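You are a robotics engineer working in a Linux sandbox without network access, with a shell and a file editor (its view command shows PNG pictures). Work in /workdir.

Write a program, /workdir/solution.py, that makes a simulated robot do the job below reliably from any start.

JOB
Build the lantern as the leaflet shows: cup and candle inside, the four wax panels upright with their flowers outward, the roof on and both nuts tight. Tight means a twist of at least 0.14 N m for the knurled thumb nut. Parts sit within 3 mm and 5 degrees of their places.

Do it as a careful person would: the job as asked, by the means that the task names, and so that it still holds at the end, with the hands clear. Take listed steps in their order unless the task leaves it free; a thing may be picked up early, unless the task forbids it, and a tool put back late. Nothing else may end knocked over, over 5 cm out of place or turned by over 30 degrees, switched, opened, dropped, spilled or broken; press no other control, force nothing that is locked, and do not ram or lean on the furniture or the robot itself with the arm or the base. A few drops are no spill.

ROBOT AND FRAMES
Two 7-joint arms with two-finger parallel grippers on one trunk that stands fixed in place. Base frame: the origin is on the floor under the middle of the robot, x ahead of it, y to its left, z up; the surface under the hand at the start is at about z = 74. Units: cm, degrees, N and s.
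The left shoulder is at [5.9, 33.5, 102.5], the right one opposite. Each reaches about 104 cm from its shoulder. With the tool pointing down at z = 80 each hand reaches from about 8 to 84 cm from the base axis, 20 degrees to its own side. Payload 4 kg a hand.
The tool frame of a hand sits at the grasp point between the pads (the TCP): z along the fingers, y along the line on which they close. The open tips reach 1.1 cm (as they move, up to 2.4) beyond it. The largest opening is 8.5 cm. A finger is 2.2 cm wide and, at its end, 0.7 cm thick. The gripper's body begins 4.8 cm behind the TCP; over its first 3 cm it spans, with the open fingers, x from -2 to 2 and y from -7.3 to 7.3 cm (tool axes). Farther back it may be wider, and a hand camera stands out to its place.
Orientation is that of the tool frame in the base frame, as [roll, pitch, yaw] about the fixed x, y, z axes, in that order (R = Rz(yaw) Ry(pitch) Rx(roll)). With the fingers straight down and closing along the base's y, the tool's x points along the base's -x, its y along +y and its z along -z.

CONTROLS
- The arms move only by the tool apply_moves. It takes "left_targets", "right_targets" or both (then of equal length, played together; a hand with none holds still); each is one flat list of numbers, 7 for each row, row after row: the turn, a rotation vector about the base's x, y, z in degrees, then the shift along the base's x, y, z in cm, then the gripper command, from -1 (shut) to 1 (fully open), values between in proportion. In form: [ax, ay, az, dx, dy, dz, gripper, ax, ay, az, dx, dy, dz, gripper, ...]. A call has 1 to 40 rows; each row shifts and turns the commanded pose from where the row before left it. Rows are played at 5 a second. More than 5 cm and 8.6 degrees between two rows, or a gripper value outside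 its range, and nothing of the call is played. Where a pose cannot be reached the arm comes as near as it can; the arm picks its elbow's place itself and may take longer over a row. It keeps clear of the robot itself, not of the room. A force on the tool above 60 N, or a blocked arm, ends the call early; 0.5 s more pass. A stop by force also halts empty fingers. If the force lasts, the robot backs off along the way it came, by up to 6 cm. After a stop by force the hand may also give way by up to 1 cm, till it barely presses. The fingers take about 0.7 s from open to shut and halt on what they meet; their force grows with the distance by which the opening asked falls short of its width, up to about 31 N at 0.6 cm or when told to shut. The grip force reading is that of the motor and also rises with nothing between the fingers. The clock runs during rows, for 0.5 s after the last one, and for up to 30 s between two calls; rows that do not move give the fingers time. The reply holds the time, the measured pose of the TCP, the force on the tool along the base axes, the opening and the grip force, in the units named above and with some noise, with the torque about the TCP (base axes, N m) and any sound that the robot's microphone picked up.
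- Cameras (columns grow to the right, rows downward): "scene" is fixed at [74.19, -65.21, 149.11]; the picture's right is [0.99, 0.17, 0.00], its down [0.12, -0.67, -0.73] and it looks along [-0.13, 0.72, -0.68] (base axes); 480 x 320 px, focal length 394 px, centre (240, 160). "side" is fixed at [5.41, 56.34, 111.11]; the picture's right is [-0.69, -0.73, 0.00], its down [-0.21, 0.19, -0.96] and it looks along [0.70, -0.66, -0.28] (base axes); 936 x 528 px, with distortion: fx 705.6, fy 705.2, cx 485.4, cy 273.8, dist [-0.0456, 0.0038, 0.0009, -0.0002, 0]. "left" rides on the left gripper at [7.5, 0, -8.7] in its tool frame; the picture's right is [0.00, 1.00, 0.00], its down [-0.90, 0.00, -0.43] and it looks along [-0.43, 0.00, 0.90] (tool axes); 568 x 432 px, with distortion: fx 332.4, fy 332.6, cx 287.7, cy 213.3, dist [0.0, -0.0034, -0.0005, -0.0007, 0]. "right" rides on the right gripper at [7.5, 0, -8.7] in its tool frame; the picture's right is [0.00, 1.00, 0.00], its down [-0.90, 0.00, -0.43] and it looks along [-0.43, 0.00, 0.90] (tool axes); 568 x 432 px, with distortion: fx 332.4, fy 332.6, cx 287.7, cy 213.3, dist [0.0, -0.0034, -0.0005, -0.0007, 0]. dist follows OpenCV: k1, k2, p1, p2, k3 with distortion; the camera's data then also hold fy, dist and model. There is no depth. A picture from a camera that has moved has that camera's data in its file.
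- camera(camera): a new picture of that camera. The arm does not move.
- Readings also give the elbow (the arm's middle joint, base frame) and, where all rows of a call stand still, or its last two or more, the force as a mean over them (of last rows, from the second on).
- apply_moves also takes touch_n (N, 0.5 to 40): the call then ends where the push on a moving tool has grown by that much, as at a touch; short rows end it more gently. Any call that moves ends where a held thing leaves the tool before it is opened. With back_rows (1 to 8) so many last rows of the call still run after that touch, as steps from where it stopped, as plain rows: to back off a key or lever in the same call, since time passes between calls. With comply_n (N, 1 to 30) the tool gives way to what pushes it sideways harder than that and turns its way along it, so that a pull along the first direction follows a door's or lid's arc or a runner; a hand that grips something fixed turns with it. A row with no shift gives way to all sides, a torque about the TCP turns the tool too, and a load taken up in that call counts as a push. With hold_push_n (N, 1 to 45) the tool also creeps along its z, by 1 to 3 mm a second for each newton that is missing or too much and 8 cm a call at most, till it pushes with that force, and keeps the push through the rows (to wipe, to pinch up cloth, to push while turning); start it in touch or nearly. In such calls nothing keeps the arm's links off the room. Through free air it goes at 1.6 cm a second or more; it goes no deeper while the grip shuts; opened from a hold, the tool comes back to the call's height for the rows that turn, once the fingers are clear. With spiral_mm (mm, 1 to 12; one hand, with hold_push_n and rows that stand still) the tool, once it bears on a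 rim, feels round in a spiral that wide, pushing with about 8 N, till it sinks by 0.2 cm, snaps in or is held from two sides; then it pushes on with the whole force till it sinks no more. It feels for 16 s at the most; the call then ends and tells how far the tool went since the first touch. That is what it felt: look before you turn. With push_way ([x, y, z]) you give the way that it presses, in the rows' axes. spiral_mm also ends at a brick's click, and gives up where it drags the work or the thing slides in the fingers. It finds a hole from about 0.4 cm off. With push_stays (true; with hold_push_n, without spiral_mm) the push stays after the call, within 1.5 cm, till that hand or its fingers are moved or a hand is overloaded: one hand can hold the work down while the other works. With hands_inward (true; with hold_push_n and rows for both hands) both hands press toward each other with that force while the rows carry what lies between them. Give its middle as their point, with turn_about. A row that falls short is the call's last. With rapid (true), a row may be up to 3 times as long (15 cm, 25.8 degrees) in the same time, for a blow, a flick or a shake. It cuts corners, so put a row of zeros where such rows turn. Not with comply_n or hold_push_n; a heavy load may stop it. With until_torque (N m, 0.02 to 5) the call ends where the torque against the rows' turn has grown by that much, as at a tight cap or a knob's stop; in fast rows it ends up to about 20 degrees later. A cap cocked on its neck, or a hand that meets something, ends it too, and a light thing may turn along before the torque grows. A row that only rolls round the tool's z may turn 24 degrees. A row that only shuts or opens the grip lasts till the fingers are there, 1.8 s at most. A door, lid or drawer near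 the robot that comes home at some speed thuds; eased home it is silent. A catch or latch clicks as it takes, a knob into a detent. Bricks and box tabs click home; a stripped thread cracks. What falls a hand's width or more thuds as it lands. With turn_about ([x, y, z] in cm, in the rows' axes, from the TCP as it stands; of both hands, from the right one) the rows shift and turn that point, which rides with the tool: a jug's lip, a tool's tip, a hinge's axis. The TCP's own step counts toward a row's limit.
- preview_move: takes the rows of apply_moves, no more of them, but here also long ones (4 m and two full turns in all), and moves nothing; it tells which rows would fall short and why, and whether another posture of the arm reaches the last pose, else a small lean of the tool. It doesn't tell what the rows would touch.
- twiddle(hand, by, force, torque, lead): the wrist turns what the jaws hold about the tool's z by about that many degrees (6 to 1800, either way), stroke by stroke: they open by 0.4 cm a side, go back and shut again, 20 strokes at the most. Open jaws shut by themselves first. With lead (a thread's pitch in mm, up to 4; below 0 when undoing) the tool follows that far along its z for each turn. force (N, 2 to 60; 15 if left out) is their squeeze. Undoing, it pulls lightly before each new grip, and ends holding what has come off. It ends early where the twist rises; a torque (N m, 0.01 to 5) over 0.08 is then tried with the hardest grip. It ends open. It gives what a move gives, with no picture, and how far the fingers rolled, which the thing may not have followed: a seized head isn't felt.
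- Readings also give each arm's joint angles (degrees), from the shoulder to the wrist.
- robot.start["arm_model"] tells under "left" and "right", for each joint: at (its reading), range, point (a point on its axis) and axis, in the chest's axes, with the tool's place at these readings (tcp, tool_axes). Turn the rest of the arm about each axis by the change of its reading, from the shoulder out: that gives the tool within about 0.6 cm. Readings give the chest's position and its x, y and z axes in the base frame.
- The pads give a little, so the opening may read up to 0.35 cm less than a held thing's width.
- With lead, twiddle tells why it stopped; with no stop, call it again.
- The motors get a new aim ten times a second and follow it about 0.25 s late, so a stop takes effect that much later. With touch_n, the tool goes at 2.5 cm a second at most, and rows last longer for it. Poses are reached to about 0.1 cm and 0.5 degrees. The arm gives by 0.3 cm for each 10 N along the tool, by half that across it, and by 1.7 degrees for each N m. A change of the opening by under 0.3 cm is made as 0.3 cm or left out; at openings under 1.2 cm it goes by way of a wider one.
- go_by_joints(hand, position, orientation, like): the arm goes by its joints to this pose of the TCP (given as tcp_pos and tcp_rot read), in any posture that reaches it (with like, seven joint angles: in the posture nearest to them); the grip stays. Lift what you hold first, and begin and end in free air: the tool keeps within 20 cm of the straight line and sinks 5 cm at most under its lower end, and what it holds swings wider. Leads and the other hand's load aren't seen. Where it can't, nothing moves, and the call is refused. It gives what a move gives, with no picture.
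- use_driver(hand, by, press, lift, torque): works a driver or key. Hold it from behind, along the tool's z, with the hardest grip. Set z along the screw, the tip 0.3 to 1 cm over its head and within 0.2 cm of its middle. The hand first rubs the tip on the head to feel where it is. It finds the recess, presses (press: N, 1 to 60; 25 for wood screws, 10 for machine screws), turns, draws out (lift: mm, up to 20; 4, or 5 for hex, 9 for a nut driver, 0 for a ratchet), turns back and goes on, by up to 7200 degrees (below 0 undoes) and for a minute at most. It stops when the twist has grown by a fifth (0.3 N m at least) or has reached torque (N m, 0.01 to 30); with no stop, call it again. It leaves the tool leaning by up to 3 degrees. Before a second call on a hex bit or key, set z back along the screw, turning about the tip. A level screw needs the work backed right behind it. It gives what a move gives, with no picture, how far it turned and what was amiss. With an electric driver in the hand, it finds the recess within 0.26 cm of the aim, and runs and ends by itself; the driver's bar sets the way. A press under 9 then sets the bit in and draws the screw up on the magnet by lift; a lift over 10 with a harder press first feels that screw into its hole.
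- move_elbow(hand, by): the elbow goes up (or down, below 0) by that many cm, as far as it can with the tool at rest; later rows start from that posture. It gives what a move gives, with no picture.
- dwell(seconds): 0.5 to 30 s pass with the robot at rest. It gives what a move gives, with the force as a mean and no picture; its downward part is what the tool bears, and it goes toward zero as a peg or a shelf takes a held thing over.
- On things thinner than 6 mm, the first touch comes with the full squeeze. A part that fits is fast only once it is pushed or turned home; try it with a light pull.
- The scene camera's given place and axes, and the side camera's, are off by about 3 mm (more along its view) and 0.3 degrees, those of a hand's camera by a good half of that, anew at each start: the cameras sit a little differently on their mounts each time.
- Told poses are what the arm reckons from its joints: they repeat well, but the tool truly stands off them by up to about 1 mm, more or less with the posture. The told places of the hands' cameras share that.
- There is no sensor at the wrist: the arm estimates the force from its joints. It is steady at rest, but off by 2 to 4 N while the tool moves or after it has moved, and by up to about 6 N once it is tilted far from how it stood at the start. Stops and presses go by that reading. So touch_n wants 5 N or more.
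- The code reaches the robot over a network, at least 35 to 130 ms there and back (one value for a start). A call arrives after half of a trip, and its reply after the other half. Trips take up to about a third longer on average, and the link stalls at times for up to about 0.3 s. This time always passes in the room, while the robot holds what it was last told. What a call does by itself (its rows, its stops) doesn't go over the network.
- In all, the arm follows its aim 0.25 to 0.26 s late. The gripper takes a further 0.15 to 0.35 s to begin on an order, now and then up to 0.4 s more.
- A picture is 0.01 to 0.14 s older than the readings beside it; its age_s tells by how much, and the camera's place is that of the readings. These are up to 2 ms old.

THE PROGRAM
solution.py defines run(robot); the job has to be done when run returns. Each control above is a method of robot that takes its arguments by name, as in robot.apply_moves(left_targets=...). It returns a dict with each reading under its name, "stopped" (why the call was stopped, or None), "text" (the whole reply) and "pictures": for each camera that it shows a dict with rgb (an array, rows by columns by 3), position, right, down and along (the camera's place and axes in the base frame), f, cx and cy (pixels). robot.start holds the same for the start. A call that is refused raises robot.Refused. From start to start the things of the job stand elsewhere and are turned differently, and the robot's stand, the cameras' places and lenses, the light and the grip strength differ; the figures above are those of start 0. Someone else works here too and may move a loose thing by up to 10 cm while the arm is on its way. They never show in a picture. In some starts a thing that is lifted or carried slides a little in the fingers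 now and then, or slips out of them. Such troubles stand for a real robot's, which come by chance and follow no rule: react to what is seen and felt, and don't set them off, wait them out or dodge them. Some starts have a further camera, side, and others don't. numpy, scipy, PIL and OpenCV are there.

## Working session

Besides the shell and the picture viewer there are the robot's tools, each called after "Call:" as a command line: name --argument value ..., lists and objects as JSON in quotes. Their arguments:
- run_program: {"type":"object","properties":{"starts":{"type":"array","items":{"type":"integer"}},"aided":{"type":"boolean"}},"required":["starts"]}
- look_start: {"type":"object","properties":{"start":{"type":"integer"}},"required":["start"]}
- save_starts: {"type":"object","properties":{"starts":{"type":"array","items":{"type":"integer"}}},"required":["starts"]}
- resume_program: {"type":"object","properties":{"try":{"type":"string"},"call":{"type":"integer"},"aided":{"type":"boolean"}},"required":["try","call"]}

Start 0 reads:
clock: 0.0
left_tcp_pos: [49.95, 21.45, 102.13]
left_tcp_rot: [-179.9, 0.1, -180.0]
left_wrist_force: [0.0, 0.0, 0.0]
left_ft_torque: [0.0, 0.0, 0.0]
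left_gripper_width: 8.53
left_gripper_force: 0.1
left_joint angles: [-15.3, 28.1, -47.2, 83.7, 20.8, 77.1, 146.9]
left_elbow: [24.49, 38.8, 139.81]
right_tcp_pos: [50.95, -18.94, 101.39]
right_tcp_rot: [-179.9, 0.0, 179.9]
right_wrist_force: [0.0, 0.0, 0.0]
right_ft_torque: [0.0, 0.0, 0.0]
right_gripper_width: 8.53
right_gripper_force: 0.1
right_joint angles: [-9.7, 30.1, -44.4, 81.2, 21.2, 77.2, 144.5]
right_elbow: [26.29, -37.19, 139.1]
chest position: [-0.02, -0.0, 102.5]
chest axes: [[1.0, -0.0002, 0.0], [0.0002, 1.0, 0.0], [0.0, 0.0, 1.0]]
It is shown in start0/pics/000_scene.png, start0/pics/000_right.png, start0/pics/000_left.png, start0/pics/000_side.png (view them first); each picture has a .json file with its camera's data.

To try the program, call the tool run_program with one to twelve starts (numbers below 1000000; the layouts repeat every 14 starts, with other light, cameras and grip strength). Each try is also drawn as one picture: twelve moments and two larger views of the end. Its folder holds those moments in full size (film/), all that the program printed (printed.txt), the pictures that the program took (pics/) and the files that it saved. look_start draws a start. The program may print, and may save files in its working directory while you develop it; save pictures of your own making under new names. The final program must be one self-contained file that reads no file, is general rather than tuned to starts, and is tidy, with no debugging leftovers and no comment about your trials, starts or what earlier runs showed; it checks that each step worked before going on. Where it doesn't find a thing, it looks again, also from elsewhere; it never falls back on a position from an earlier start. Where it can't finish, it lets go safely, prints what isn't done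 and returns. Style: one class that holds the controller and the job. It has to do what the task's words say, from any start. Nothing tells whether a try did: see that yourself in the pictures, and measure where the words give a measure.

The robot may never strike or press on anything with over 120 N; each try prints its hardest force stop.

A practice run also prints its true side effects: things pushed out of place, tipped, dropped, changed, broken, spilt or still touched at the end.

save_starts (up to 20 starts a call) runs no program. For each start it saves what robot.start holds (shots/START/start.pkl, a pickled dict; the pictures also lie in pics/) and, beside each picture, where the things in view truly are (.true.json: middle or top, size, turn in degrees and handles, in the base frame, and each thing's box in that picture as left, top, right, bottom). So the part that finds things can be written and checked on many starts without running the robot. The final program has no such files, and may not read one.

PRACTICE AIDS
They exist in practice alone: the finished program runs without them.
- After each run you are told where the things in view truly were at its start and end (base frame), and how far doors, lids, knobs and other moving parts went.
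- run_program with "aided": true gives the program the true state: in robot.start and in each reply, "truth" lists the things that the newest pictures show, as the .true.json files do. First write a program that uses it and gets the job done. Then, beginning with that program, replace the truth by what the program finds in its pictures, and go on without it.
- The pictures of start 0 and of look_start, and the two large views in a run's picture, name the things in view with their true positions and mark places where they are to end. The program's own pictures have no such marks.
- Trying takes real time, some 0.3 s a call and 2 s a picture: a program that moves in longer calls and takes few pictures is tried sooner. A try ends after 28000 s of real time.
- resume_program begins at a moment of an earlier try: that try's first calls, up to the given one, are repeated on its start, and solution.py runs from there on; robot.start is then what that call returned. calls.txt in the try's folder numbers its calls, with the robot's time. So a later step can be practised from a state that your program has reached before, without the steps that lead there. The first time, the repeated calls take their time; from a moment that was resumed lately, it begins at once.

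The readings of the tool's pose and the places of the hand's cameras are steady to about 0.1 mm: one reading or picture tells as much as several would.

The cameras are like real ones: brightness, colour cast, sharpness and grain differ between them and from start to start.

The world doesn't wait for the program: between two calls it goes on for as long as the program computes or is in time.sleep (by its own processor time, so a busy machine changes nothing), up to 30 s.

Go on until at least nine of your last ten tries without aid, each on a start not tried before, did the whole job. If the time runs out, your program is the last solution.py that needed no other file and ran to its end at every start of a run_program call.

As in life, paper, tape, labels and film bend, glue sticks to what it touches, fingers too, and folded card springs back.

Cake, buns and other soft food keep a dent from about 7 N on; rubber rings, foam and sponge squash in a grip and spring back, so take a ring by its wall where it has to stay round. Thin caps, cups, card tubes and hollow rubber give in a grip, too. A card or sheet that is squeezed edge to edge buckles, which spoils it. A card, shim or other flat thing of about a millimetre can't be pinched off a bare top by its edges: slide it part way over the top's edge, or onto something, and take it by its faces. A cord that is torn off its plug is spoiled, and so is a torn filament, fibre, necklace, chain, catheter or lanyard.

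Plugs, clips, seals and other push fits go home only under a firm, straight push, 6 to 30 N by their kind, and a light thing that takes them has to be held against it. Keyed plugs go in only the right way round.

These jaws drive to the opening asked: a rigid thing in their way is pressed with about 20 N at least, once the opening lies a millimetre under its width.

```bash
cd /workdir; ls -laR . | head -60; cat start0/pics/*.json; nproc; free -g; python3 -V
```

```text
.:
total 16
drwxr-xr-x  4 agent agent 4096 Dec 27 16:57 .
drwxr-xr-x 22 root  root  4096 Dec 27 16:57 ..
drwxr-xr-x  2 agent agent 4096 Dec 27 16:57 pics
drwxr-xr-x  3 agent agent 4096 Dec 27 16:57 start0

./pics:
total 8
drwxr-xr-x 2 agent agent 4096 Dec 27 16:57 .
drwxr-xr-x 4 agent agent 4096 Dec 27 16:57 ..

./start0:
total 12
drwxr-xr-x 3 agent agent 4096 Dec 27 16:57 .
drwxr-xr-x 4 agent agent 4096 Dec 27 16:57 ..
drwxr-xr-x 2 agent agent 4096 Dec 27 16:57 pics

./start0/pics:
total 1440
drwxr-xr-x 2 agent agent   4096 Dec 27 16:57 .
drwxr-xr-x 3 agent agent   4096 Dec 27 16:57 ..
-rw-r--r-- 1 agent agent    272 Jan  1  1970 000_left.json
-rw-r--r-- 1 agent agent 337729 Jan  1  1970 000_left.png
-rw-r--r-- 1 agent agent    272 Jan  1  1970 000_right.json
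-rw-r--r-- 1 agent agent 292381 Jan  1  1970 000_right.png
-rw-r--r-- 1 agent agent    196 Jan  1  1970 000_scene.json
-rw-r--r-- 1 agent agent 229371 Jan  1  1970 000_scene.png
-rw-r--r-- 1 agent agent    274 Jan  1  1970 000_side.json
-rw-r--r-- 1 agent agent 582966 Jan  1  1970 000_side.png
{"position": [42.52, 21.41, 110.84], "right": [-0.0002, 1.0, -0.0002], "down": [0.9025, 0.0003, 0.4307], "along": [0.4307, -0.0001, -0.9025], "f": 332.4, "cx": 287.7, "cy": 213.3, "fy": 332.6, "dist": [0.0, -0.0034, -0.0005, -0.0007, 0], "model": "radial", "age_s": 0.032}{"position": [43.38, -18.97, 110.08], "right": [0.0008, 1.0, -0.0007], "down": [0.9034, -0.0004, 0.4288], "along": [0.4288, -0.001, -0.9034], "f": 332.4, "cx": 287.7, "cy": 213.3, "fy": 332.6, "dist": [0.0, -0.0034, -0.0005, -0.0007, 0], "model": "radial", "age_s": 0.053}{"position": [74.19, -65.21, 149.11], "right": [0.9852, 0.1717, 0.0], "down": [0.1164, -0.6682, -0.7348], "along": [-0.1261, 0.7239, -0.6783], "f": 393.9, "cx": 240.0, "cy": 160.0, "age_s": 0.113}{"position": [5.41, 56.34, 111.11], "right": [-0.6861, -0.7275, 0.0], "down": [-0.2067, 0.1949, -0.9588], "along": [0.6976, -0.6578, -0.284], "f": 705.6, "cx": 485.4, "cy": 273.8, "fy": 705.2, "dist": [-0.0456, 0.0038, 0.0009, -0.0002, 0], "model": "radial", "age_s": 0.118}2
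               total        used        free      shared  buff/cache   available
Mem:               3           0           3           0           0           3
Swap:              0           0           0
Python 3.13.15
```

View /workdir/start0/pics/000_scene.png

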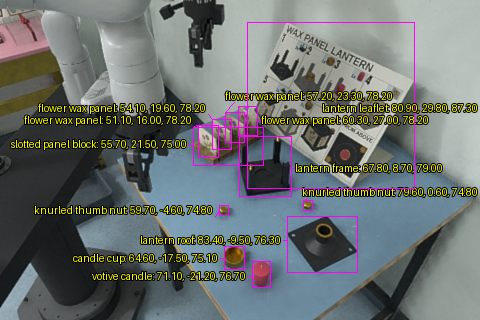

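View /workdir/start0/pics/000_right.png

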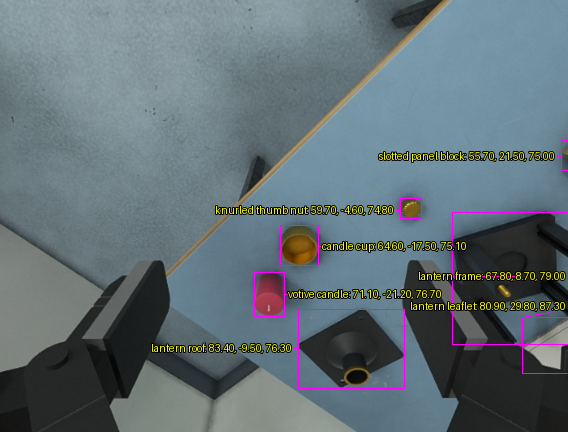

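View /workdir/start0/pics/000_left.png

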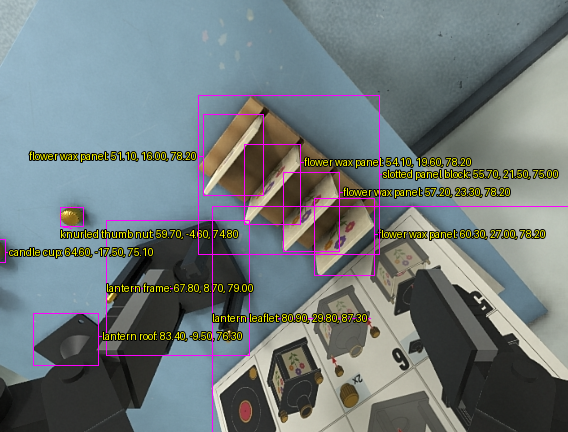

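View /workdir/start0/pics/000_side.png

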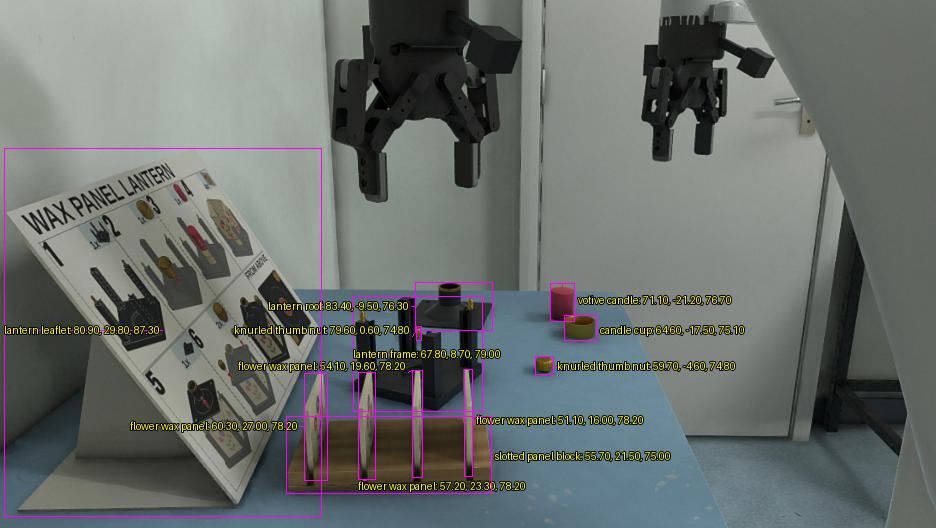

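Call:
save_starts --starts '[0,1,2,3,4,5,6,7,8,9,10,11,12,13]'

```text
shots/0: start.pkl, pics/000_scene.true.json, pics/000_right.true.json, pics/000_left.true.json, pics/000_side.true.json
shots/1: start.pkl, pics/000_scene.true.json, pics/000_right.true.json, pics/000_left.true.json, pics/000_side.true.json
shots/2: start.pkl, pics/000_scene.true.json, pics/000_right.true.json, pics/000_left.true.json, pics/000_side.true.json
shots/3: start.pkl, pics/000_scene.true.json, pics/000_right.true.json, pics/000_left.true.json, pics/000_side.true.json
shots/4: start.pkl, pics/000_scene.true.json, pics/000_right.true.json, pics/000_left.true.json, pics/000_side.true.json
shots/5: start.pkl, pics/000_scene.true.json, pics/000_right.true.json, pics/000_left.true.json, pics/000_side.true.json
shots/6: start.pkl, pics/000_scene.true.json, pics/000_right.true.json, pics/000_left.true.json, pics/000_side.true.json
shots/7: start.pkl, pics/000_scene.true.json, pics/000_right.true.json, pics/000_left.true.json, pics/000_side.true.json
shots/8: start.pkl, pics/000_scene.true.json, pics/000_right.true.json, pics/000_left.true.json, pics/000_side.true.json
shots/9: start.pkl, pics/000_scene.true.json, pics/000_right.true.json, pics/000_left.true.json, pics/000_side.true.json
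shots/10: start.pkl, pics/000_scene.true.json, pics/000_right.true.json, pics/000_left.true.json, pics/000_side.true.json
shots/11: start.pkl, pics/000_scene.true.json, pics/000_right.true.json, pics/000_left.true.json, pics/000_side.true.json
shots/12: start.pkl, pics/000_scene.true.json, pics/000_right.true.json, pics/000_left.true.json, pics/000_side.true.json
shots/13: start.pkl, pics/000_scene.true.json, pics/000_right.true.json, pics/000_left.true.json, pics/000_side.true.json
```

```bash
cd /workdir; ls shots/0 shots/0/pics; cat shots/0/pics/000_scene.true.json; echo; python3 -c "
import pickle
s=pickle.load(open('shots/0/start.pkl','rb'))
for k,v in s.items():
    if k=='pictures':
        for c,p in v.items(): print(c,{a:(b if a!='rgb' else b.shape) for a,b in p.items()})
    else: print(k,repr(v))
"; python3 -c "import cv2,scipy,numpy,PIL;print(cv2.__version__,scipy.__version__,numpy.__version__,PIL.__version__)"; pip list 2>/dev/null
```

```text
shots/0:
pics
start.pkl

shots/0/pics:
000_left.json
000_left.png
000_left.true.json
000_right.json
000_right.png
000_right.true.json
000_scene.json
000_scene.png
000_scene.true.json
000_side.json
000_side.png
000_side.true.json
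{"time_s": 0.0, "things": [{"name": "lantern frame", "centre": [67.8, 8.7, 79.0], "size": [11.4, 11.4, 10.0], "yaw": -160.0, "tilt": 0, "foot_top_z": [74.0, 84.0], "box": [239, 136, 291, 196]}, {"name": "candle cup", "centre": [64.6, -17.5, 75.1], "size": [4.4, 4.4, 2.2], "yaw": 61.0, "tilt": 0, "foot_top_z": [74.0, 76.2], "box": [224, 246, 244, 269]}, {"name": "votive candle", "centre": [71.1, -21.2, 76.7], "size": [3.6, 3.6, 5.4], "yaw": -114.0, "tilt": 0, "foot_top_z": [74.0, 79.4], "box": [252, 261, 270, 287]}, {"name": "flower wax panel", "centre": [51.1, 16.0, 78.2], "size": [7.9, 0.5, 7.2], "yaw": -40.0, "tilt": 0, "foot_top_z": [74.6, 81.8], "box": [198, 125, 218, 157]}, {"name": "flower wax panel", "centre": [54.1, 19.6, 78.2], "size": [7.9, 0.5, 7.2], "yaw": -40.0, "tilt": 0, "foot_top_z": [74.6, 81.8], "box": [212, 119, 231, 149]}, {"name": "flower wax panel", "centre": [57.2, 23.3, 78.2], "size": [7.9, 0.5, 7.2], "yaw": -40.0, "tilt": 0, "foot_top_z": [74.6, 81.8], "box": [225, 112, 244, 142]}, {"name": "flower wax panel", "centre": [60.3, 27.0, 78.2], "size": [7.9, 0.5, 7.2], "yaw": -40.0, "tilt": 0, "foot_top_z": [74.6, 81.8], "box": [238, 106, 257, 135]}, {"name": "lantern roof", "centre": [83.4, -9.5, 76.3], "size": [11.6, 11.6, 4.6], "yaw": -53.0, "tilt": 0, "foot_top_z": [74.0, 78.6], "box": [287, 216, 357, 272]}, {"name": "knurled thumb nut", "centre": [59.7, -4.6, 74.8], "size": [2.1, 2.1, 1.7], "yaw": 74.0, "tilt": 0, "foot_top_z": [74.0, 75.7], "box": [219, 205, 228, 215]}, {"name": "knurled thumb nut", "centre": [79.6, 0.6, 74.8], "size": [2.1, 2.1, 1.7], "yaw": -45.0, "tilt": 0, "foot_top_z": [74.0, 75.7], "box": [303, 200, 312, 210]}, {"name": "slotted panel block", "centre": [55.7, 21.5, 75.0], "size": [9.6, 18.4, 2.0], "yaw": -40.0, "tilt": 0,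 "foot_top_z": [74.0, 76.0], "box": [193, 127, 263, 165]}, {"name": "lantern leaflet", "centre": [80.9, 29.8, 87.3], "size": [42.0, 19.3, 26.5], "yaw": -40.0, "tilt": 0, "foot_top_z": [74.0, 100.5], "box": [247, 22, 414, 188]}]}
stopped None
text 'clock: 0.0\nleft_tcp_pos: [49.95, 21.45, 102.13]\nleft_tcp_rot: [-179.9, 0.1, -180.0]\nleft_wrist_force: [0.0, 0.0, 0.0]\nleft_ft_torque: [0.0, 0.0, 0.0]\nleft_gripper_width: 8.53\nleft_gripper_force: 0.1\nleft_joint angles: [-15.3, 28.1, -47.2, 83.7, 20.8, 77.1, 146.9]\nleft_elbow: [24.49, 38.8, 139.81]\nright_tcp_pos: [50.95, -18.94, 101.39]\nright_tcp_rot: [-179.9, 0.0, 179.9]\nright_wrist_force: [0.0, 0.0, 0.0]\nright_ft_torque: [0.0, 0.0, 0.0]\nright_gripper_width: 8.53\nright_gripper_force: 0.1\nright_joint angles: [-9.7, 30.1, -44.4, 81.2, 21.2, 77.2, 144.5]\nright_elbow: [26.29, -37.19, 139.1]\nchest position: [-0.02, -0.0, 102.5]\nchest axes: [[1.0, -0.0002, 0.0], [0.0002, 1.0, 0.0], [0.0, 0.0, 1.0]]'
clock 0.0
left_tcp_pos [49.95, 21.45, 102.13]
left_tcp_rot [-179.9, 0.1, -180.0]
left_wrist_force [0.0, 0.0, 0.0]
left_ft_torque [0.0, 0.0, 0.0]
left_gripper_width 8.53
left_gripper_force 0.1
left_joint angles [-15.3, 28.1, -47.2, 83.7, 20.8, 77.1, 146.9]
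left_elbow [24.49, 38.8, 139.81]
right_tcp_pos [50.95, -18.94, 101.39]
right_tcp_rot [-179.9, 0.0, 179.9]
right_wrist_force [0.0, 0.0, 0.0]
right_ft_torque [0.0, 0.0, 0.0]
right_gripper_width 8.53
right_gripper_force 0.1
right_joint angles [-9.7, 30.1, -44.4, 81.2, 21.2, 77.2, 144.5]
right_elbow [26.29, -37.19, 139.1]
chest position [-0.02, -0.0, 102.5]
chest axes [[1.0, -0.0002, 0.0], [0.0002, 1.0, 0.0], [0.0, 0.0, 1.0]]
scene {'position': array([ 74.19, -65.21, 149.11]), 'right': array([0.9852, 0.1717, 0.    ]), 'down': array([ 0.1164, -0.6682, -0.7348]), 'along': array([-0.1261,  0.7239, -0.6783]), 'f': 393.9, 'cx': 240.0, 'cy': 160.0, 'age_s': 0.113, 'rgb': (320, 480, 3)}
right {'position': array([ 43.38, -18.97, 110.08]), 'right': array([ 8.e-04,  1.e+00, -7.e-04]), 'down': array([ 9.034e-01, -4.000e-04,  4.288e-01]), 'along': array([ 0.4288, -0.001 , -0.9034]), 'f': 332.4, 'cx': 287.7, 'cy': 213.3, 'fy': 332.6, 'dist': array([ 0.    , -0.0034, -0.0005, -0.0007,  0.    ]), 'model': 'radial', 'age_s': 0.053, 'rgb': (432, 568, 3)}
left {'position': array([ 42.52,  21.41, 110.84]), 'right': array([-2.e-04,  1.e+00, -2.e-04]), 'down': array([9.025e-01, 3.000e-04, 4.307e-01]), 'along': array([ 4.307e-01, -1.000e-04, -9.025e-01]), 'f': 332.4, 'cx': 287.7, 'cy': 213.3, 'fy': 332.6, 'dist': array([ 0.    , -0.0034, -0.0005, -0.0007,  0.    ]), 'model': 'radial', 'age_s': 0.032, 'rgb': (432, 568, 3)}
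side {'position': array([  5.41,  56.34, 111.11]), 'right': array([-0.6861, -0.7275,  0.    ]), 'down': array([-0.2067,  0.1949, -0.9588]), 'along': array([ 0.6976, -0.6578, -0.284 ]), 'f': 705.6, 'cx': 485.4, 'cy': 273.8, 'fy': 705.2, 'dist': array([-0.0456,  0.0038,  0.0009, -0.0002,  0.    ]), 'model': 'radial', 'age_s': 0.118, 'rgb': (528, 936, 3)}
arm_model {'left': {'at': [-15.28, 28.11, -47.22, 83.69, 20.77, 77.12, 146.86], 'range': [[-175.0, 175.0], [-126.0, 126.0], [-175.0, 175.0], [2.0, 145.0], [-175.0, 175.0], [-117.0, 117.0], [-175.0, 175.0]], 'point': [[6.0, 33.0, -12.84], [5.86, 33.52, 0.0], [15.25, 36.75, 18.56], [24.53, 38.83, 37.33], [41.27, 27.19, 32.94], [49.91, 21.53, 30.6], [49.92, 21.5, 13.85]], 'axis': [[0.0, 0.0, -1.0], [-0.2635, 0.9647, 0.0], [0.4546, 0.1241, 0.882], [0.4455, 0.8258, -0.3458], [0.8166, -0.5332, -0.2212], [0.5467, 0.8373, 0.0], [0.0015, -0.001, -1.0]], 'slides': [False, False, False, False, False, False, False], 'tcp': [49.95, 21.48, -0.35], 'tool_axes': [[-1.0, 0.0, -0.0015], [0.0, 1.0, -0.001], [0.0015, -0.001, -1.0]]}, 'right': {'at': [-9.72, 30.13, -44.41, 81.21, 21.16, 77.22, 144.5], 'range': [[-175.0, 175.0], [-126.0, 126.0], [-175.0, 175.0], [2.0, 145.0], [-175.0, 175.0], [-117.0, 117.0], [-175.0, 175.0]], 'point': [[6.0, -33.0, -12.84], [5.91, -33.53, 0.0], [16.21, -35.94, 18.2], [26.32, -37.21, 36.61], [42.57, -24.91, 32.21], [50.97, -18.91, 29.85], [50.95, -18.91, 13.11]], 'axis': [[0.0, 0.0, 1.0], [0.1689, 0.9856, 0.0], [-0.4948, 0.0848, -0.8649], [-0.4759, 0.8063, 0.3512], [-0.7942, -0.5655, 0.2222], [-0.5802, 0.8145, -0.0007], [0.0005, 0.0012, 1.0]], 'slides': [False, False, False, False, False, False, False], 'tcp': [50.95, -18.93, -1.1], 'tool_axes': [[-1.0, 0.0007, 0.0005], [0.0007, 1.0, -0.0012], [-0.0005, -0.0012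, -1.0]]}}
4.12.0 1.16.1 2.3.5 12.3.0
```

```bash
cd /workdir; cat > tools_list.py <<'E'
import json,pickle,sys
for s in range(14):
    st=pickle.load(open(f'shots/{s}/start.pkl','rb'))
    T={}
    for c in ['scene','left','right','side']:
        try: t=json.load(open(f'shots/{s}/pics/000_{c}.true.json'))
        except: continue
        for th in t['things']: T[(th['name'],tuple(th['centre']))]=th
    print('---',s,list(st['pictures']),st['left_tcp_pos'],st['right_tcp_pos'],st['chest position'],st['pictures']['scene']['position'], st['pictures']['scene']['f'], st['pictures']['scene']['rgb'].shape,st['pictures']['left']['f'])
    for th in T.values(): print('   ',th['name'],th['centre'],th['size'],th['yaw'],th['foot_top_z'])
E
python3 tools_list.py
python3 -c "
from PIL import Image
import pickle
ims=[Image.fromarray(pickle.load(open(f'shots/{s}/start.pkl','rb'))['pictures']['scene']['rgb']) for s in range(14)]
W=Image.new('RGB',(480*4,320*4))
for i,m in enumerate(ims): W.paste(m,(480*(i%4),320*(i//4)))
W.save('/tmp/all_scene.png')"
```

```text
--- 0 ['scene', 'right', 'left', 'side'] [49.95, 21.45, 102.13] [50.95, -18.94, 101.39] [-0.02, -0.0, 102.5] [ 74.19 -65.21 149.11] 393.9 (320, 480, 3) 332.4
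    lantern frame [67.8, 8.7, 79.0] [11.4, 11.4, 10.0] -160.0 [74.0, 84.0]
    candle cup [64.6, -17.5, 75.1] [4.4, 4.4, 2.2] 61.0 [74.0, 76.2]
    votive candle [71.1, -21.2, 76.7] [3.6, 3.6, 5.4] -114.0 [74.0, 79.4]
    flower wax panel [51.1, 16.0, 78.2] [7.9, 0.5, 7.2] -40.0 [74.6, 81.8]
    flower wax panel [54.1, 19.6, 78.2] [7.9, 0.5, 7.2] -40.0 [74.6, 81.8]
    flower wax panel [57.2, 23.3, 78.2] [7.9, 0.5, 7.2] -40.0 [74.6, 81.8]
    flower wax panel [60.3, 27.0, 78.2] [7.9, 0.5, 7.2] -40.0 [74.6, 81.8]
    lantern roof [83.4, -9.5, 76.3] [11.6, 11.6, 4.6] -53.0 [74.0, 78.6]
    knurled thumb nut [59.7, -4.6, 74.8] [2.1, 2.1, 1.7] 74.0 [74.0, 75.7]
    knurled thumb nut [79.6, 0.6, 74.8] [2.1, 2.1, 1.7] -45.0 [74.0, 75.7]
    slotted panel block [55.7, 21.5, 75.0] [9.6, 18.4, 2.0] -40.0 [74.0, 76.0]
    lantern leaflet [80.9, 29.8, 87.3] [42.0, 19.3, 26.5] -40.0 [74.0, 100.5]
--- 1 ['scene', 'right', 'left', 'side'] [41.35, 20.07, 108.16] [48.24, -25.16, 107.74] [-0.02, 0.01, 102.48] [102.26 -58.58 141.05] 322.5 (320, 480, 3) 332.4
    lantern frame [70.0, 4.1, 79.0] [11.4, 11.4, 10.0] 109.0 [74.0, 84.0]
    candle cup [67.8, -17.2, 75.1] [4.4, 4.4, 2.2] -165.0 [74.0, 76.2]
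    votive candle [73.5, -12.5, 76.7] [3.6, 3.6, 5.4] -127.0 [74.0, 79.4]
    flower wax panel [45.8, 6.6, 78.2] [7.9, 0.5, 7.2] -37.0 [74.6, 81.8]
    flower wax panel [48.7, 10.5, 78.2] [7.9, 0.5, 7.2] -37.0 [74.6, 81.8]
    flower wax panel [51.6, 14.3, 78.2] [7.9, 0.5, 7.2] -37.0 [74.6, 81.8]
    flower wax panel [54.5, 18.1, 78.2] [7.9, 0.5, 7.2] -37.0 [74.6, 81.8]
    lantern roof [88.5, -16.5, 76.3] [11.6, 11.6, 4.6] 117.0 [74.0, 78.6]
    knurled thumb nut [76.2, -20.4, 74.8] [2.1, 2.1, 1.7] -16.0 [74.0, 75.7]
    knurled thumb nut [51.5, -10.4, 74.8] [2.1, 2.1, 1.7] -89.0 [74.0, 75.7]
    slotted panel block [50.2, 12.4, 75.0] [9.6, 18.4, 2.0] -37.0 [74.0, 76.0]
--- 2 ['scene', 'right', 'left', 'side'] [45.52, 29.79, 106.78] [51.51, -17.21, 102.83] [-0.02, 0.0, 102.49] [ 89.02 -54.99 156.55] 423.6 (320, 480, 3) 332.4
    lantern frame [56.0, 0.9, 79.0] [11.4, 11.4, 10.0] 135.0 [74.0, 84.0]
    candle cup [62.3, 18.0, 75.1] [4.4, 4.4, 2.2] 93.0 [74.0, 76.2]
    votive candle [54.0, -15.1, 76.7] [3.6, 3.6, 5.4] 150.0 [74.0, 79.4]
    flower wax panel [39.8, 2.4, 78.2] [7.9, 0.5, 7.2] -39.0 [74.6, 81.8]
    flower wax panel [42.8, 6.2, 78.2] [7.9, 0.5, 7.2] -39.0 [74.6, 81.8]
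    flower wax panel [45.8, 9.9, 78.2] [7.9, 0.5, 7.2] -39.0 [74.6, 81.8]
    flower wax panel [48.8, 13.7, 78.2] [7.9, 0.5, 7.2] -39.0 [74.6, 81.8]
    lantern roof [70.8, -4.2, 76.3] [11.6, 11.6, 4.6] -139.0 [74.0, 78.6]
    knurled thumb nut [59.5, 26.9, 74.8] [2.1, 2.1, 1.7] 136.0 [74.0, 75.7]
    knurled thumb nut [65.1, 5.2, 74.8] [2.1, 2.1, 1.7] 59.0 [74.0, 75.7]
    slotted panel block [44.3, 8.0, 75.0] [9.6, 18.4, 2.0] -39.0 [74.0, 76.0]
--- 3 ['scene', 'right', 'left', 'side'] [53.7, 32.4, 100.31] [45.4, -7.69, 105.03] [-0.0, 0.02, 102.48] [ 81.81 -66.28 139.59] 335.9 (320, 480, 3) 332.4
    lantern frame [60.0, 0.0, 79.0] [11.4, 11.4, 10.0] -58.0 [74.0, 84.0]
    candle cup [71.6, -29.1, 75.1] [4.4, 4.4, 2.2] -77.0 [74.0, 76.2]
    votive candle [71.2, 5.1, 76.7] [3.6, 3.6, 5.4] 126.0 [74.0, 79.4]
    flower wax panel [49.4, 10.0, 78.2] [7.9, 0.5, 7.2] -28.0 [74.6, 81.8]
    flower wax panel [51.7, 14.3, 78.2] [7.9, 0.5, 7.2] -28.0 [74.6, 81.8]
    flower wax panel [53.9, 18.5, 78.2] [7.9, 0.5, 7.2] -28.0 [74.6, 81.8]
    flower wax panel [56.2, 22.8, 78.2] [7.9, 0.5, 7.2] -28.0 [74.6, 81.8]
    lantern roof [79.3, -13.1, 76.3] [11.6, 11.6, 4.6] 161.0 [74.0, 78.6]
    knurled thumb nut [34.5, 4.5, 74.8] [2.1, 2.1, 1.7] 148.0 [74.0, 75.7]
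    knurled thumb nut [46.3, -6.6, 74.8] [2.1, 2.1, 1.7] -38.0 [74.0, 75.7]
    slotted panel block [52.8, 16.4, 75.0] [9.6, 18.4, 2.0] -28.0 [74.0, 76.0]
    lantern leaflet [84.0, 20.3, 87.3] [42.0, 19.3, 26.5] -50.0 [74.0, 100.5]
--- 4 ['scene', 'right', 'left', 'side'] [47.83, 25.81, 104.18] [52.94, -12.1, 100.8] [-0.0, -0.02, 102.47] [ 67.86 -64.51 136.14] 372.1 (320, 480, 3) 332.4
    lantern frame [66.9, 6.8, 79.0] [11.4, 11.4, 10.0] 128.0 [74.0, 84.0]
    candle cup [66.1, -8.4, 75.1] [4.4, 4.4, 2.2] 90.0 [74.0, 76.2]
    votive candle [74.9, -3.0, 76.7] [3.6, 3.6, 5.4] 21.0 [74.0, 79.4]
    flower wax panel [46.4, 14.0, 78.2] [7.9, 0.5, 7.2] -48.0 [74.6, 81.8]
    flower wax panel [50.0, 17.3, 78.2] [7.9, 0.5, 7.2] -48.0 [74.6, 81.8]
    flower wax panel [53.5, 20.5, 78.2] [7.9, 0.5, 7.2] -48.0 [74.6, 81.8]
    flower wax panel [57.1, 23.7, 78.2] [7.9, 0.5, 7.2] -48.0 [74.6, 81.8]
    lantern roof [91.1, -4.8, 76.3] [11.6, 11.6, 4.6] 160.0 [74.0, 78.6]
    knurled thumb nut [72.1, -22.2, 74.8] [2.1, 2.1, 1.7] 72.0 [74.0, 75.7]
    knurled thumb nut [54.2, 5.1, 74.8] [2.1, 2.1, 1.7] 155.0 [74.0, 75.7]
    slotted panel block [51.8, 18.9, 75.0] [9.6, 18.4, 2.0] -48.0 [74.0, 76.0]
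--- 5 ['scene', 'right', 'left', 'side'] [50.97, 18.88, 104.27] [41.7, -19.48, 110.01] [0.0, -0.01, 102.49] [  91.53 -111.13  208.65] 439.6 (320, 480, 3) 332.4
    lantern frame [58.8, -5.4, 79.0] [11.4, 11.4, 10.0] 166.0 [74.0, 84.0]
    candle cup [74.8, -13.4, 75.1] [4.4, 4.4, 2.2] -21.0 [74.0, 76.2]
    votive candle [81.3, -10.0, 76.7] [3.6, 3.6, 5.4] 125.0 [74.0, 79.4]
    flower wax panel [42.1, 5.1, 78.2] [7.9, 0.5, 7.2] -62.0 [74.6, 81.8]
    flower wax panel [46.4, 7.4, 78.2] [7.9, 0.5, 7.2] -62.0 [74.6, 81.8]
    flower wax panel [50.6, 9.6, 78.2] [7.9, 0.5, 7.2] -62.0 [74.6, 81.8]
    flower wax panel [54.9, 11.8, 78.2] [7.9, 0.5, 7.2] -62.0 [74.6, 81.8]
    lantern roof [70.9, -33.4, 76.3] [11.6, 11.6, 4.6] -38.0 [74.0, 78.6]
    knurled thumb nut [57.7, -21.9, 74.8] [2.1, 2.1, 1.7] 84.0 [74.0, 75.7]
    knurled thumb nut [36.5, -2.3, 74.8] [2.1, 2.1, 1.7] 171.0 [74.0, 75.7]
    slotted panel block [48.5, 8.5, 75.0] [9.6, 18.4, 2.0] -62.0 [74.0, 76.0]
    lantern leaflet [86.3, 10.6, 87.3] [42.0, 19.3, 26.5] -41.0 [74.0, 100.5]
--- 6 ['scene', 'right', 'left', 'side'] [48.24, 24.99, 105.99] [43.41, -15.19, 108.71] [0.01, 0.02, 102.48] [ -3.68  15.4  144.04] 439.6 (320, 480, 3) 332.4
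    lantern frame [59.8, 3.0, 79.0] [11.4, 11.4, 10.0] -142.0 [74.0, 84.0]
    candle cup [70.6, -33.9, 75.1] [4.4, 4.4, 2.2] 144.0 [74.0, 76.2]
    votive candle [55.1, -9.6, 76.7] [3.6, 3.6, 5.4] 21.0 [74.0, 79.4]
    flower wax panel [46.4, 7.8, 78.2] [7.9, 0.5, 7.2] -37.0 [74.6, 81.8]
    flower wax panel [49.3, 11.7, 78.2] [7.9, 0.5, 7.2] -37.0 [74.6, 81.8]
    flower wax panel [52.2, 15.5, 78.2] [7.9, 0.5, 7.2] -37.0 [74.6, 81.8]
    flower wax panel [55.0, 19.4, 78.2] [7.9, 0.5, 7.2] -37.0 [74.6, 81.8]
    lantern roof [74.1, -11.3, 76.3] [11.6, 11.6, 4.6] -90.0 [74.0, 78.6]
    knurled thumb nut [52.6, -15.1, 74.8] [2.1, 2.1, 1.7] -120.0 [74.0, 75.7]
    knurled thumb nut [66.5, -23.7, 74.8] [2.1, 2.1, 1.7] -75.0 [74.0, 75.7]
    slotted panel block [50.7, 13.6, 75.0] [9.6, 18.4, 2.0] -37.0 [74.0, 76.0]
    lantern leaflet [78.9, 19.3, 87.3] [42.0, 19.3, 26.5] -45.0 [74.0, 100.5]
--- 7 ['scene', 'right', 'left', 'side'] [45.33, 30.03, 109.54] [45.18, -8.54, 105.73] [0.0, -0.01, 102.48] [ 88.54 -38.1  157.18] 333.5 (320, 480, 3) 332.4
    lantern frame [73.3, 15.5, 79.0] [11.4, 11.4, 10.0] 173.0 [74.0, 84.0]
    candle cup [61.2, -9.4, 75.1] [4.4, 4.4, 2.2] 131.0 [74.0, 76.2]
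    votive candle [56.1, 6.5, 76.7] [3.6, 3.6, 5.4] 137.0 [74.0, 79.4]
    flower wax panel [47.2, 15.6, 78.2] [7.9, 0.5, 7.2] -55.0 [74.6, 81.8]
    flower wax panel [51.1, 18.4, 78.2] [7.9, 0.5, 7.2] -55.0 [74.6, 81.8]
    flower wax panel [55.1, 21.2, 78.2] [7.9, 0.5, 7.2] -55.0 [74.6, 81.8]
    flower wax panel [59.0, 23.9, 78.2] [7.9, 0.5, 7.2] -55.0 [74.6, 81.8]
    lantern roof [86.8, -3.5, 76.3] [11.6, 11.6, 4.6] -44.0 [74.0, 78.6]
    knurled thumb nut [92.3, 4.7, 74.8] [2.1, 2.1, 1.7] -58.0 [74.0, 75.7]
    knurled thumb nut [69.5, -4.5, 74.8] [2.1, 2.1, 1.7] 137.0 [74.0, 75.7]
    slotted panel block [53.1, 19.8, 75.0] [9.6, 18.4, 2.0] -55.0 [74.0, 76.0]
--- 8 ['scene', 'right', 'left', 'side'] [50.95, 27.63, 104.46] [44.86, -10.04, 103.16] [0.02, 0.0, 102.47] [ 54.93 -68.07 143.68] 398.0 (320, 480, 3) 332.4
    lantern frame [66.2, 1.8, 79.0] [11.4, 11.4, 10.0] 83.0 [74.0, 84.0]
    candle cup [41.9, 6.2, 75.1] [4.4, 4.4, 2.2] 57.0 [74.0, 76.2]
    votive candle [72.1, -22.9, 76.7] [3.6, 3.6, 5.4] -30.0 [74.0, 79.4]
    flower wax panel [45.3, 15.9, 78.2] [7.9, 0.5, 7.2] -43.0 [74.6, 81.8]
    flower wax panel [48.5, 19.4, 78.2] [7.9, 0.5, 7.2] -43.0 [74.6, 81.8]
    flower wax panel [51.8, 22.9, 78.2] [7.9, 0.5, 7.2] -43.0 [74.6, 81.8]
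    flower wax panel [55.1, 26.4, 78.2] [7.9, 0.5, 7.2] -43.0 [74.6, 81.8]
    lantern roof [84.1, -4.1, 76.3] [11.6, 11.6, 4.6] -153.0 [74.0, 78.6]
    knurled thumb nut [71.8, 13.6, 74.8] [2.1, 2.1, 1.7] -114.0 [74.0, 75.7]
    knurled thumb nut [60.6, 12.0, 74.8] [2.1, 2.1, 1.7] 73.0 [74.0, 75.7]
    slotted panel block [50.2, 21.2, 75.0] [9.6, 18.4, 2.0] -43.0 [74.0, 76.0]
    lantern leaflet [88.8, 24.3, 87.3] [42.0, 19.3, 26.5] -48.0 [74.0, 100.5]
--- 9 ['scene', 'right', 'left', 'side'] [52.28, 14.74, 100.94] [42.96, -16.37, 108.19] [0.01, -0.01, 102.46] [ 81.32 -74.67 131.56] 437.8 (320, 480, 3) 332.4
    lantern frame [61.0, -22.5, 79.0] [11.4, 11.4, 10.0] -133.0 [74.0, 84.0]
    candle cup [59.9, -6.6, 75.1] [4.4, 4.4, 2.2] 62.0 [74.0, 76.2]
    votive candle [63.1, 6.4, 76.7] [3.6, 3.6, 5.4] 1.0 [74.0, 79.4]
    flower wax panel [39.1, 11.1, 78.2] [7.9, 0.5, 7.2] -73.0 [74.6, 81.8]
    flower wax panel [43.7, 12.5, 78.2] [7.9, 0.5, 7.2] -73.0 [74.6, 81.8]
    flower wax panel [48.3, 13.8, 78.2] [7.9, 0.5, 7.2] -73.0 [74.6, 81.8]
    flower wax panel [52.9, 15.2, 78.2] [7.9, 0.5, 7.2] -73.0 [74.6, 81.8]
    lantern roof [74.9, -14.1, 76.3] [11.6, 11.6, 4.6] -110.0 [74.0, 78.6]
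    knurled thumb nut [64.9, -0.5, 74.8] [2.1, 2.1, 1.7] 128.0 [74.0, 75.7]
    knurled thumb nut [54.4, -3.7, 74.8] [2.1, 2.1, 1.7] 168.0 [74.0, 75.7]
    slotted panel block [46.0, 13.2, 75.0] [9.6, 18.4, 2.0] -73.0 [74.0, 76.0]
    lantern leaflet [80.1, 18.0, 87.3] [42.0, 19.3, 26.5] -39.0 [74.0, 100.5]
--- 10 ['scene', 'right', 'left', 'side'] [53.71, 32.26, 99.57] [50.83, -19.22, 104.33] [0.01, 0.01, 102.48] [ 76.76 -69.53 188.39] 439.6 (320, 480, 3) 332.4
    lantern frame [69.5, 10.2, 79.0] [11.4, 11.4, 10.0] -56.0 [74.0, 84.0]
    candle cup [63.2, -0.3, 75.1] [4.4, 4.4, 2.2] 58.0 [74.0, 76.2]
    votive candle [72.3, -19.8, 76.7] [3.6, 3.6, 5.4] -61.0 [74.0, 79.4]
    flower wax panel [51.7, 19.2, 78.2] [7.9, 0.5, 7.2] -58.0 [74.6, 81.8]
    flower wax panel [55.8, 21.8, 78.2] [7.9, 0.5, 7.2] -58.0 [74.6, 81.8]
    flower wax panel [59.8, 24.3, 78.2] [7.9, 0.5, 7.2] -58.0 [74.6, 81.8]
    flower wax panel [63.9, 26.9, 78.2] [7.9, 0.5, 7.2] -58.0 [74.6, 81.8]
    lantern roof [87.9, -5.8, 76.3] [11.6, 11.6, 4.6] -56.0 [74.0, 78.6]
    knurled thumb nut [49.1, 1.6, 74.8] [2.1, 2.1, 1.7] -13.0 [74.0, 75.7]
    knurled thumb nut [81.3, 4.2, 74.8] [2.1, 2.1, 1.7] -36.0 [74.0, 75.7]
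    slotted panel block [57.8, 23.0, 75.0] [9.6, 18.4, 2.0] -58.0 [74.0, 76.0]
    lantern leaflet [86.7, 27.8, 87.3] [42.0, 19.3, 26.5] -52.0 [74.0, 100.5]
--- 11 ['scene', 'right', 'left', 'side'] [49.57, 22.17, 103.73] [48.62, -24.38, 101.19] [0.01, -0.02, 102.47] [ -9.14  14.06 192.02] 439.6 (320, 480, 3) 332.4
    lantern frame [67.7, 5.3, 79.0] [11.4, 11.4, 10.0] -129.0 [74.0, 84.0]
    candle cup [80.1, -8.3, 75.1] [4.4, 4.4, 2.2] 64.0 [74.0, 76.2]
    votive candle [57.6, -13.8, 76.7] [3.6, 3.6, 5.4] 85.0 [74.0, 79.4]
    flower wax panel [40.2, -1.7, 78.2] [7.9, 0.5, 7.2] -36.0 [74.6, 81.8]
    flower wax panel [43.0, 2.2, 78.2] [7.9, 0.5, 7.2] -36.0 [74.6, 81.8]
    flower wax panel [45.9, 6.0, 78.2] [7.9, 0.5, 7.2] -36.0 [74.6, 81.8]
    flower wax panel [48.7, 9.9, 78.2] [7.9, 0.5, 7.2] -36.0 [74.6, 81.8]
    lantern roof [72.3, -28.7, 76.3] [11.6, 11.6, 4.6] -138.0 [74.0, 78.6]
    knurled thumb nut [56.6, -6.3, 74.8] [2.1, 2.1, 1.7] 98.0 [74.0, 75.7]
    knurled thumb nut [69.2, -8.1, 74.8] [2.1, 2.1, 1.7] -153.0 [74.0, 75.7]
    slotted panel block [44.5, 4.1, 75.0] [9.6, 18.4, 2.0] -36.0 [74.0, 76.0]
    lantern leaflet [77.1, 25.7, 87.3] [42.0, 19.3, 26.5] -51.0 [74.0, 100.5]
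--- 12 ['scene', 'right', 'left', 'side'] [47.5, 26.39, 103.2] [42.67, -17.33, 108.09] [0.0, 0.02, 102.51] [ -1.4   18.29 150.62] 439.6 (320, 480, 3) 332.4
    lantern frame [70.5, 1.1, 79.0] [11.4, 11.4, 10.0] 30.0 [74.0, 84.0]
    candle cup [86.8, -17.9, 75.1] [4.4, 4.4, 2.2] -159.0 [74.0, 76.2]
    votive candle [55.2, -7.3, 76.7] [3.6, 3.6, 5.4] -57.0 [74.0, 79.4]
    flower wax panel [50.6, 13.1, 78.2] [7.9, 0.5, 7.2] -36.0 [74.6, 81.8]
    flower wax panel [53.4, 17.0, 78.2] [7.9, 0.5, 7.2] -36.0 [74.6, 81.8]
    flower wax panel [56.3, 20.8, 78.2] [7.9, 0.5, 7.2] -36.0 [74.6, 81.8]
    flower wax panel [59.1, 24.7, 78.2] [7.9, 0.5, 7.2] -36.0 [74.6, 81.8]
    lantern roof [90.3, -4.4, 76.3] [11.6, 11.6, 4.6] -28.0 [74.0, 78.6]
    knurled thumb nut [56.6, -13.4, 74.8] [2.1, 2.1, 1.7] 119.0 [74.0, 75.7]
    knurled thumb nut [71.9, -15.5, 74.8] [2.1, 2.1, 1.7] 112.0 [74.0, 75.7]
    slotted panel block [54.8, 18.9, 75.0] [9.6, 18.4, 2.0] -36.0 [74.0, 76.0]
    lantern leaflet [81.4, 30.2, 87.3] [42.0, 19.3, 26.5] -51.0 [74.0, 100.5]
--- 13 ['scene', 'right', 'left', 'side'] [41.6, 19.62, 107.2] [42.81, -16.74, 108.35] [0.01, 0.01, 102.48] [ 73.05 -77.32 134.27] 393.3 (320, 480, 3) 332.4
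    lantern frame [56.1, -13.9, 79.0] [11.4, 11.4, 10.0] 39.0 [74.0, 84.0]
    candle cup [72.4, -7.3, 75.1] [4.4, 4.4, 2.2] 3.0 [74.0, 76.2]
    votive candle [61.3, -1.6, 76.7] [3.6, 3.6, 5.4] 10.0 [74.0, 79.4]
    flower wax panel [40.0, 3.4, 78.2] [7.9, 0.5, 7.2] -56.0 [74.6, 81.8]
    flower wax panel [44.0, 6.0, 78.2] [7.9, 0.5, 7.2] -56.0 [74.6, 81.8]
    flower wax panel [48.0, 8.7, 78.2] [7.9, 0.5, 7.2] -56.0 [74.6, 81.8]
    flower wax panel [52.0, 11.4, 78.2] [7.9, 0.5, 7.2] -56.0 [74.6, 81.8]
    lantern roof [74.1, -21.6, 76.3] [11.6, 11.6, 4.6] 131.0 [74.0, 78.6]
    knurled thumb nut [70.9, 12.7, 74.8] [2.1, 2.1, 1.7] -162.0 [74.0, 75.7]
    knurled thumb nut [48.6, 25.9, 74.8] [2.1, 2.1, 1.7] 2.0 [74.0, 75.7]
    slotted panel block [46.0, 7.4, 75.0] [9.6, 18.4, 2.0] -56.0 [74.0, 76.0]
```

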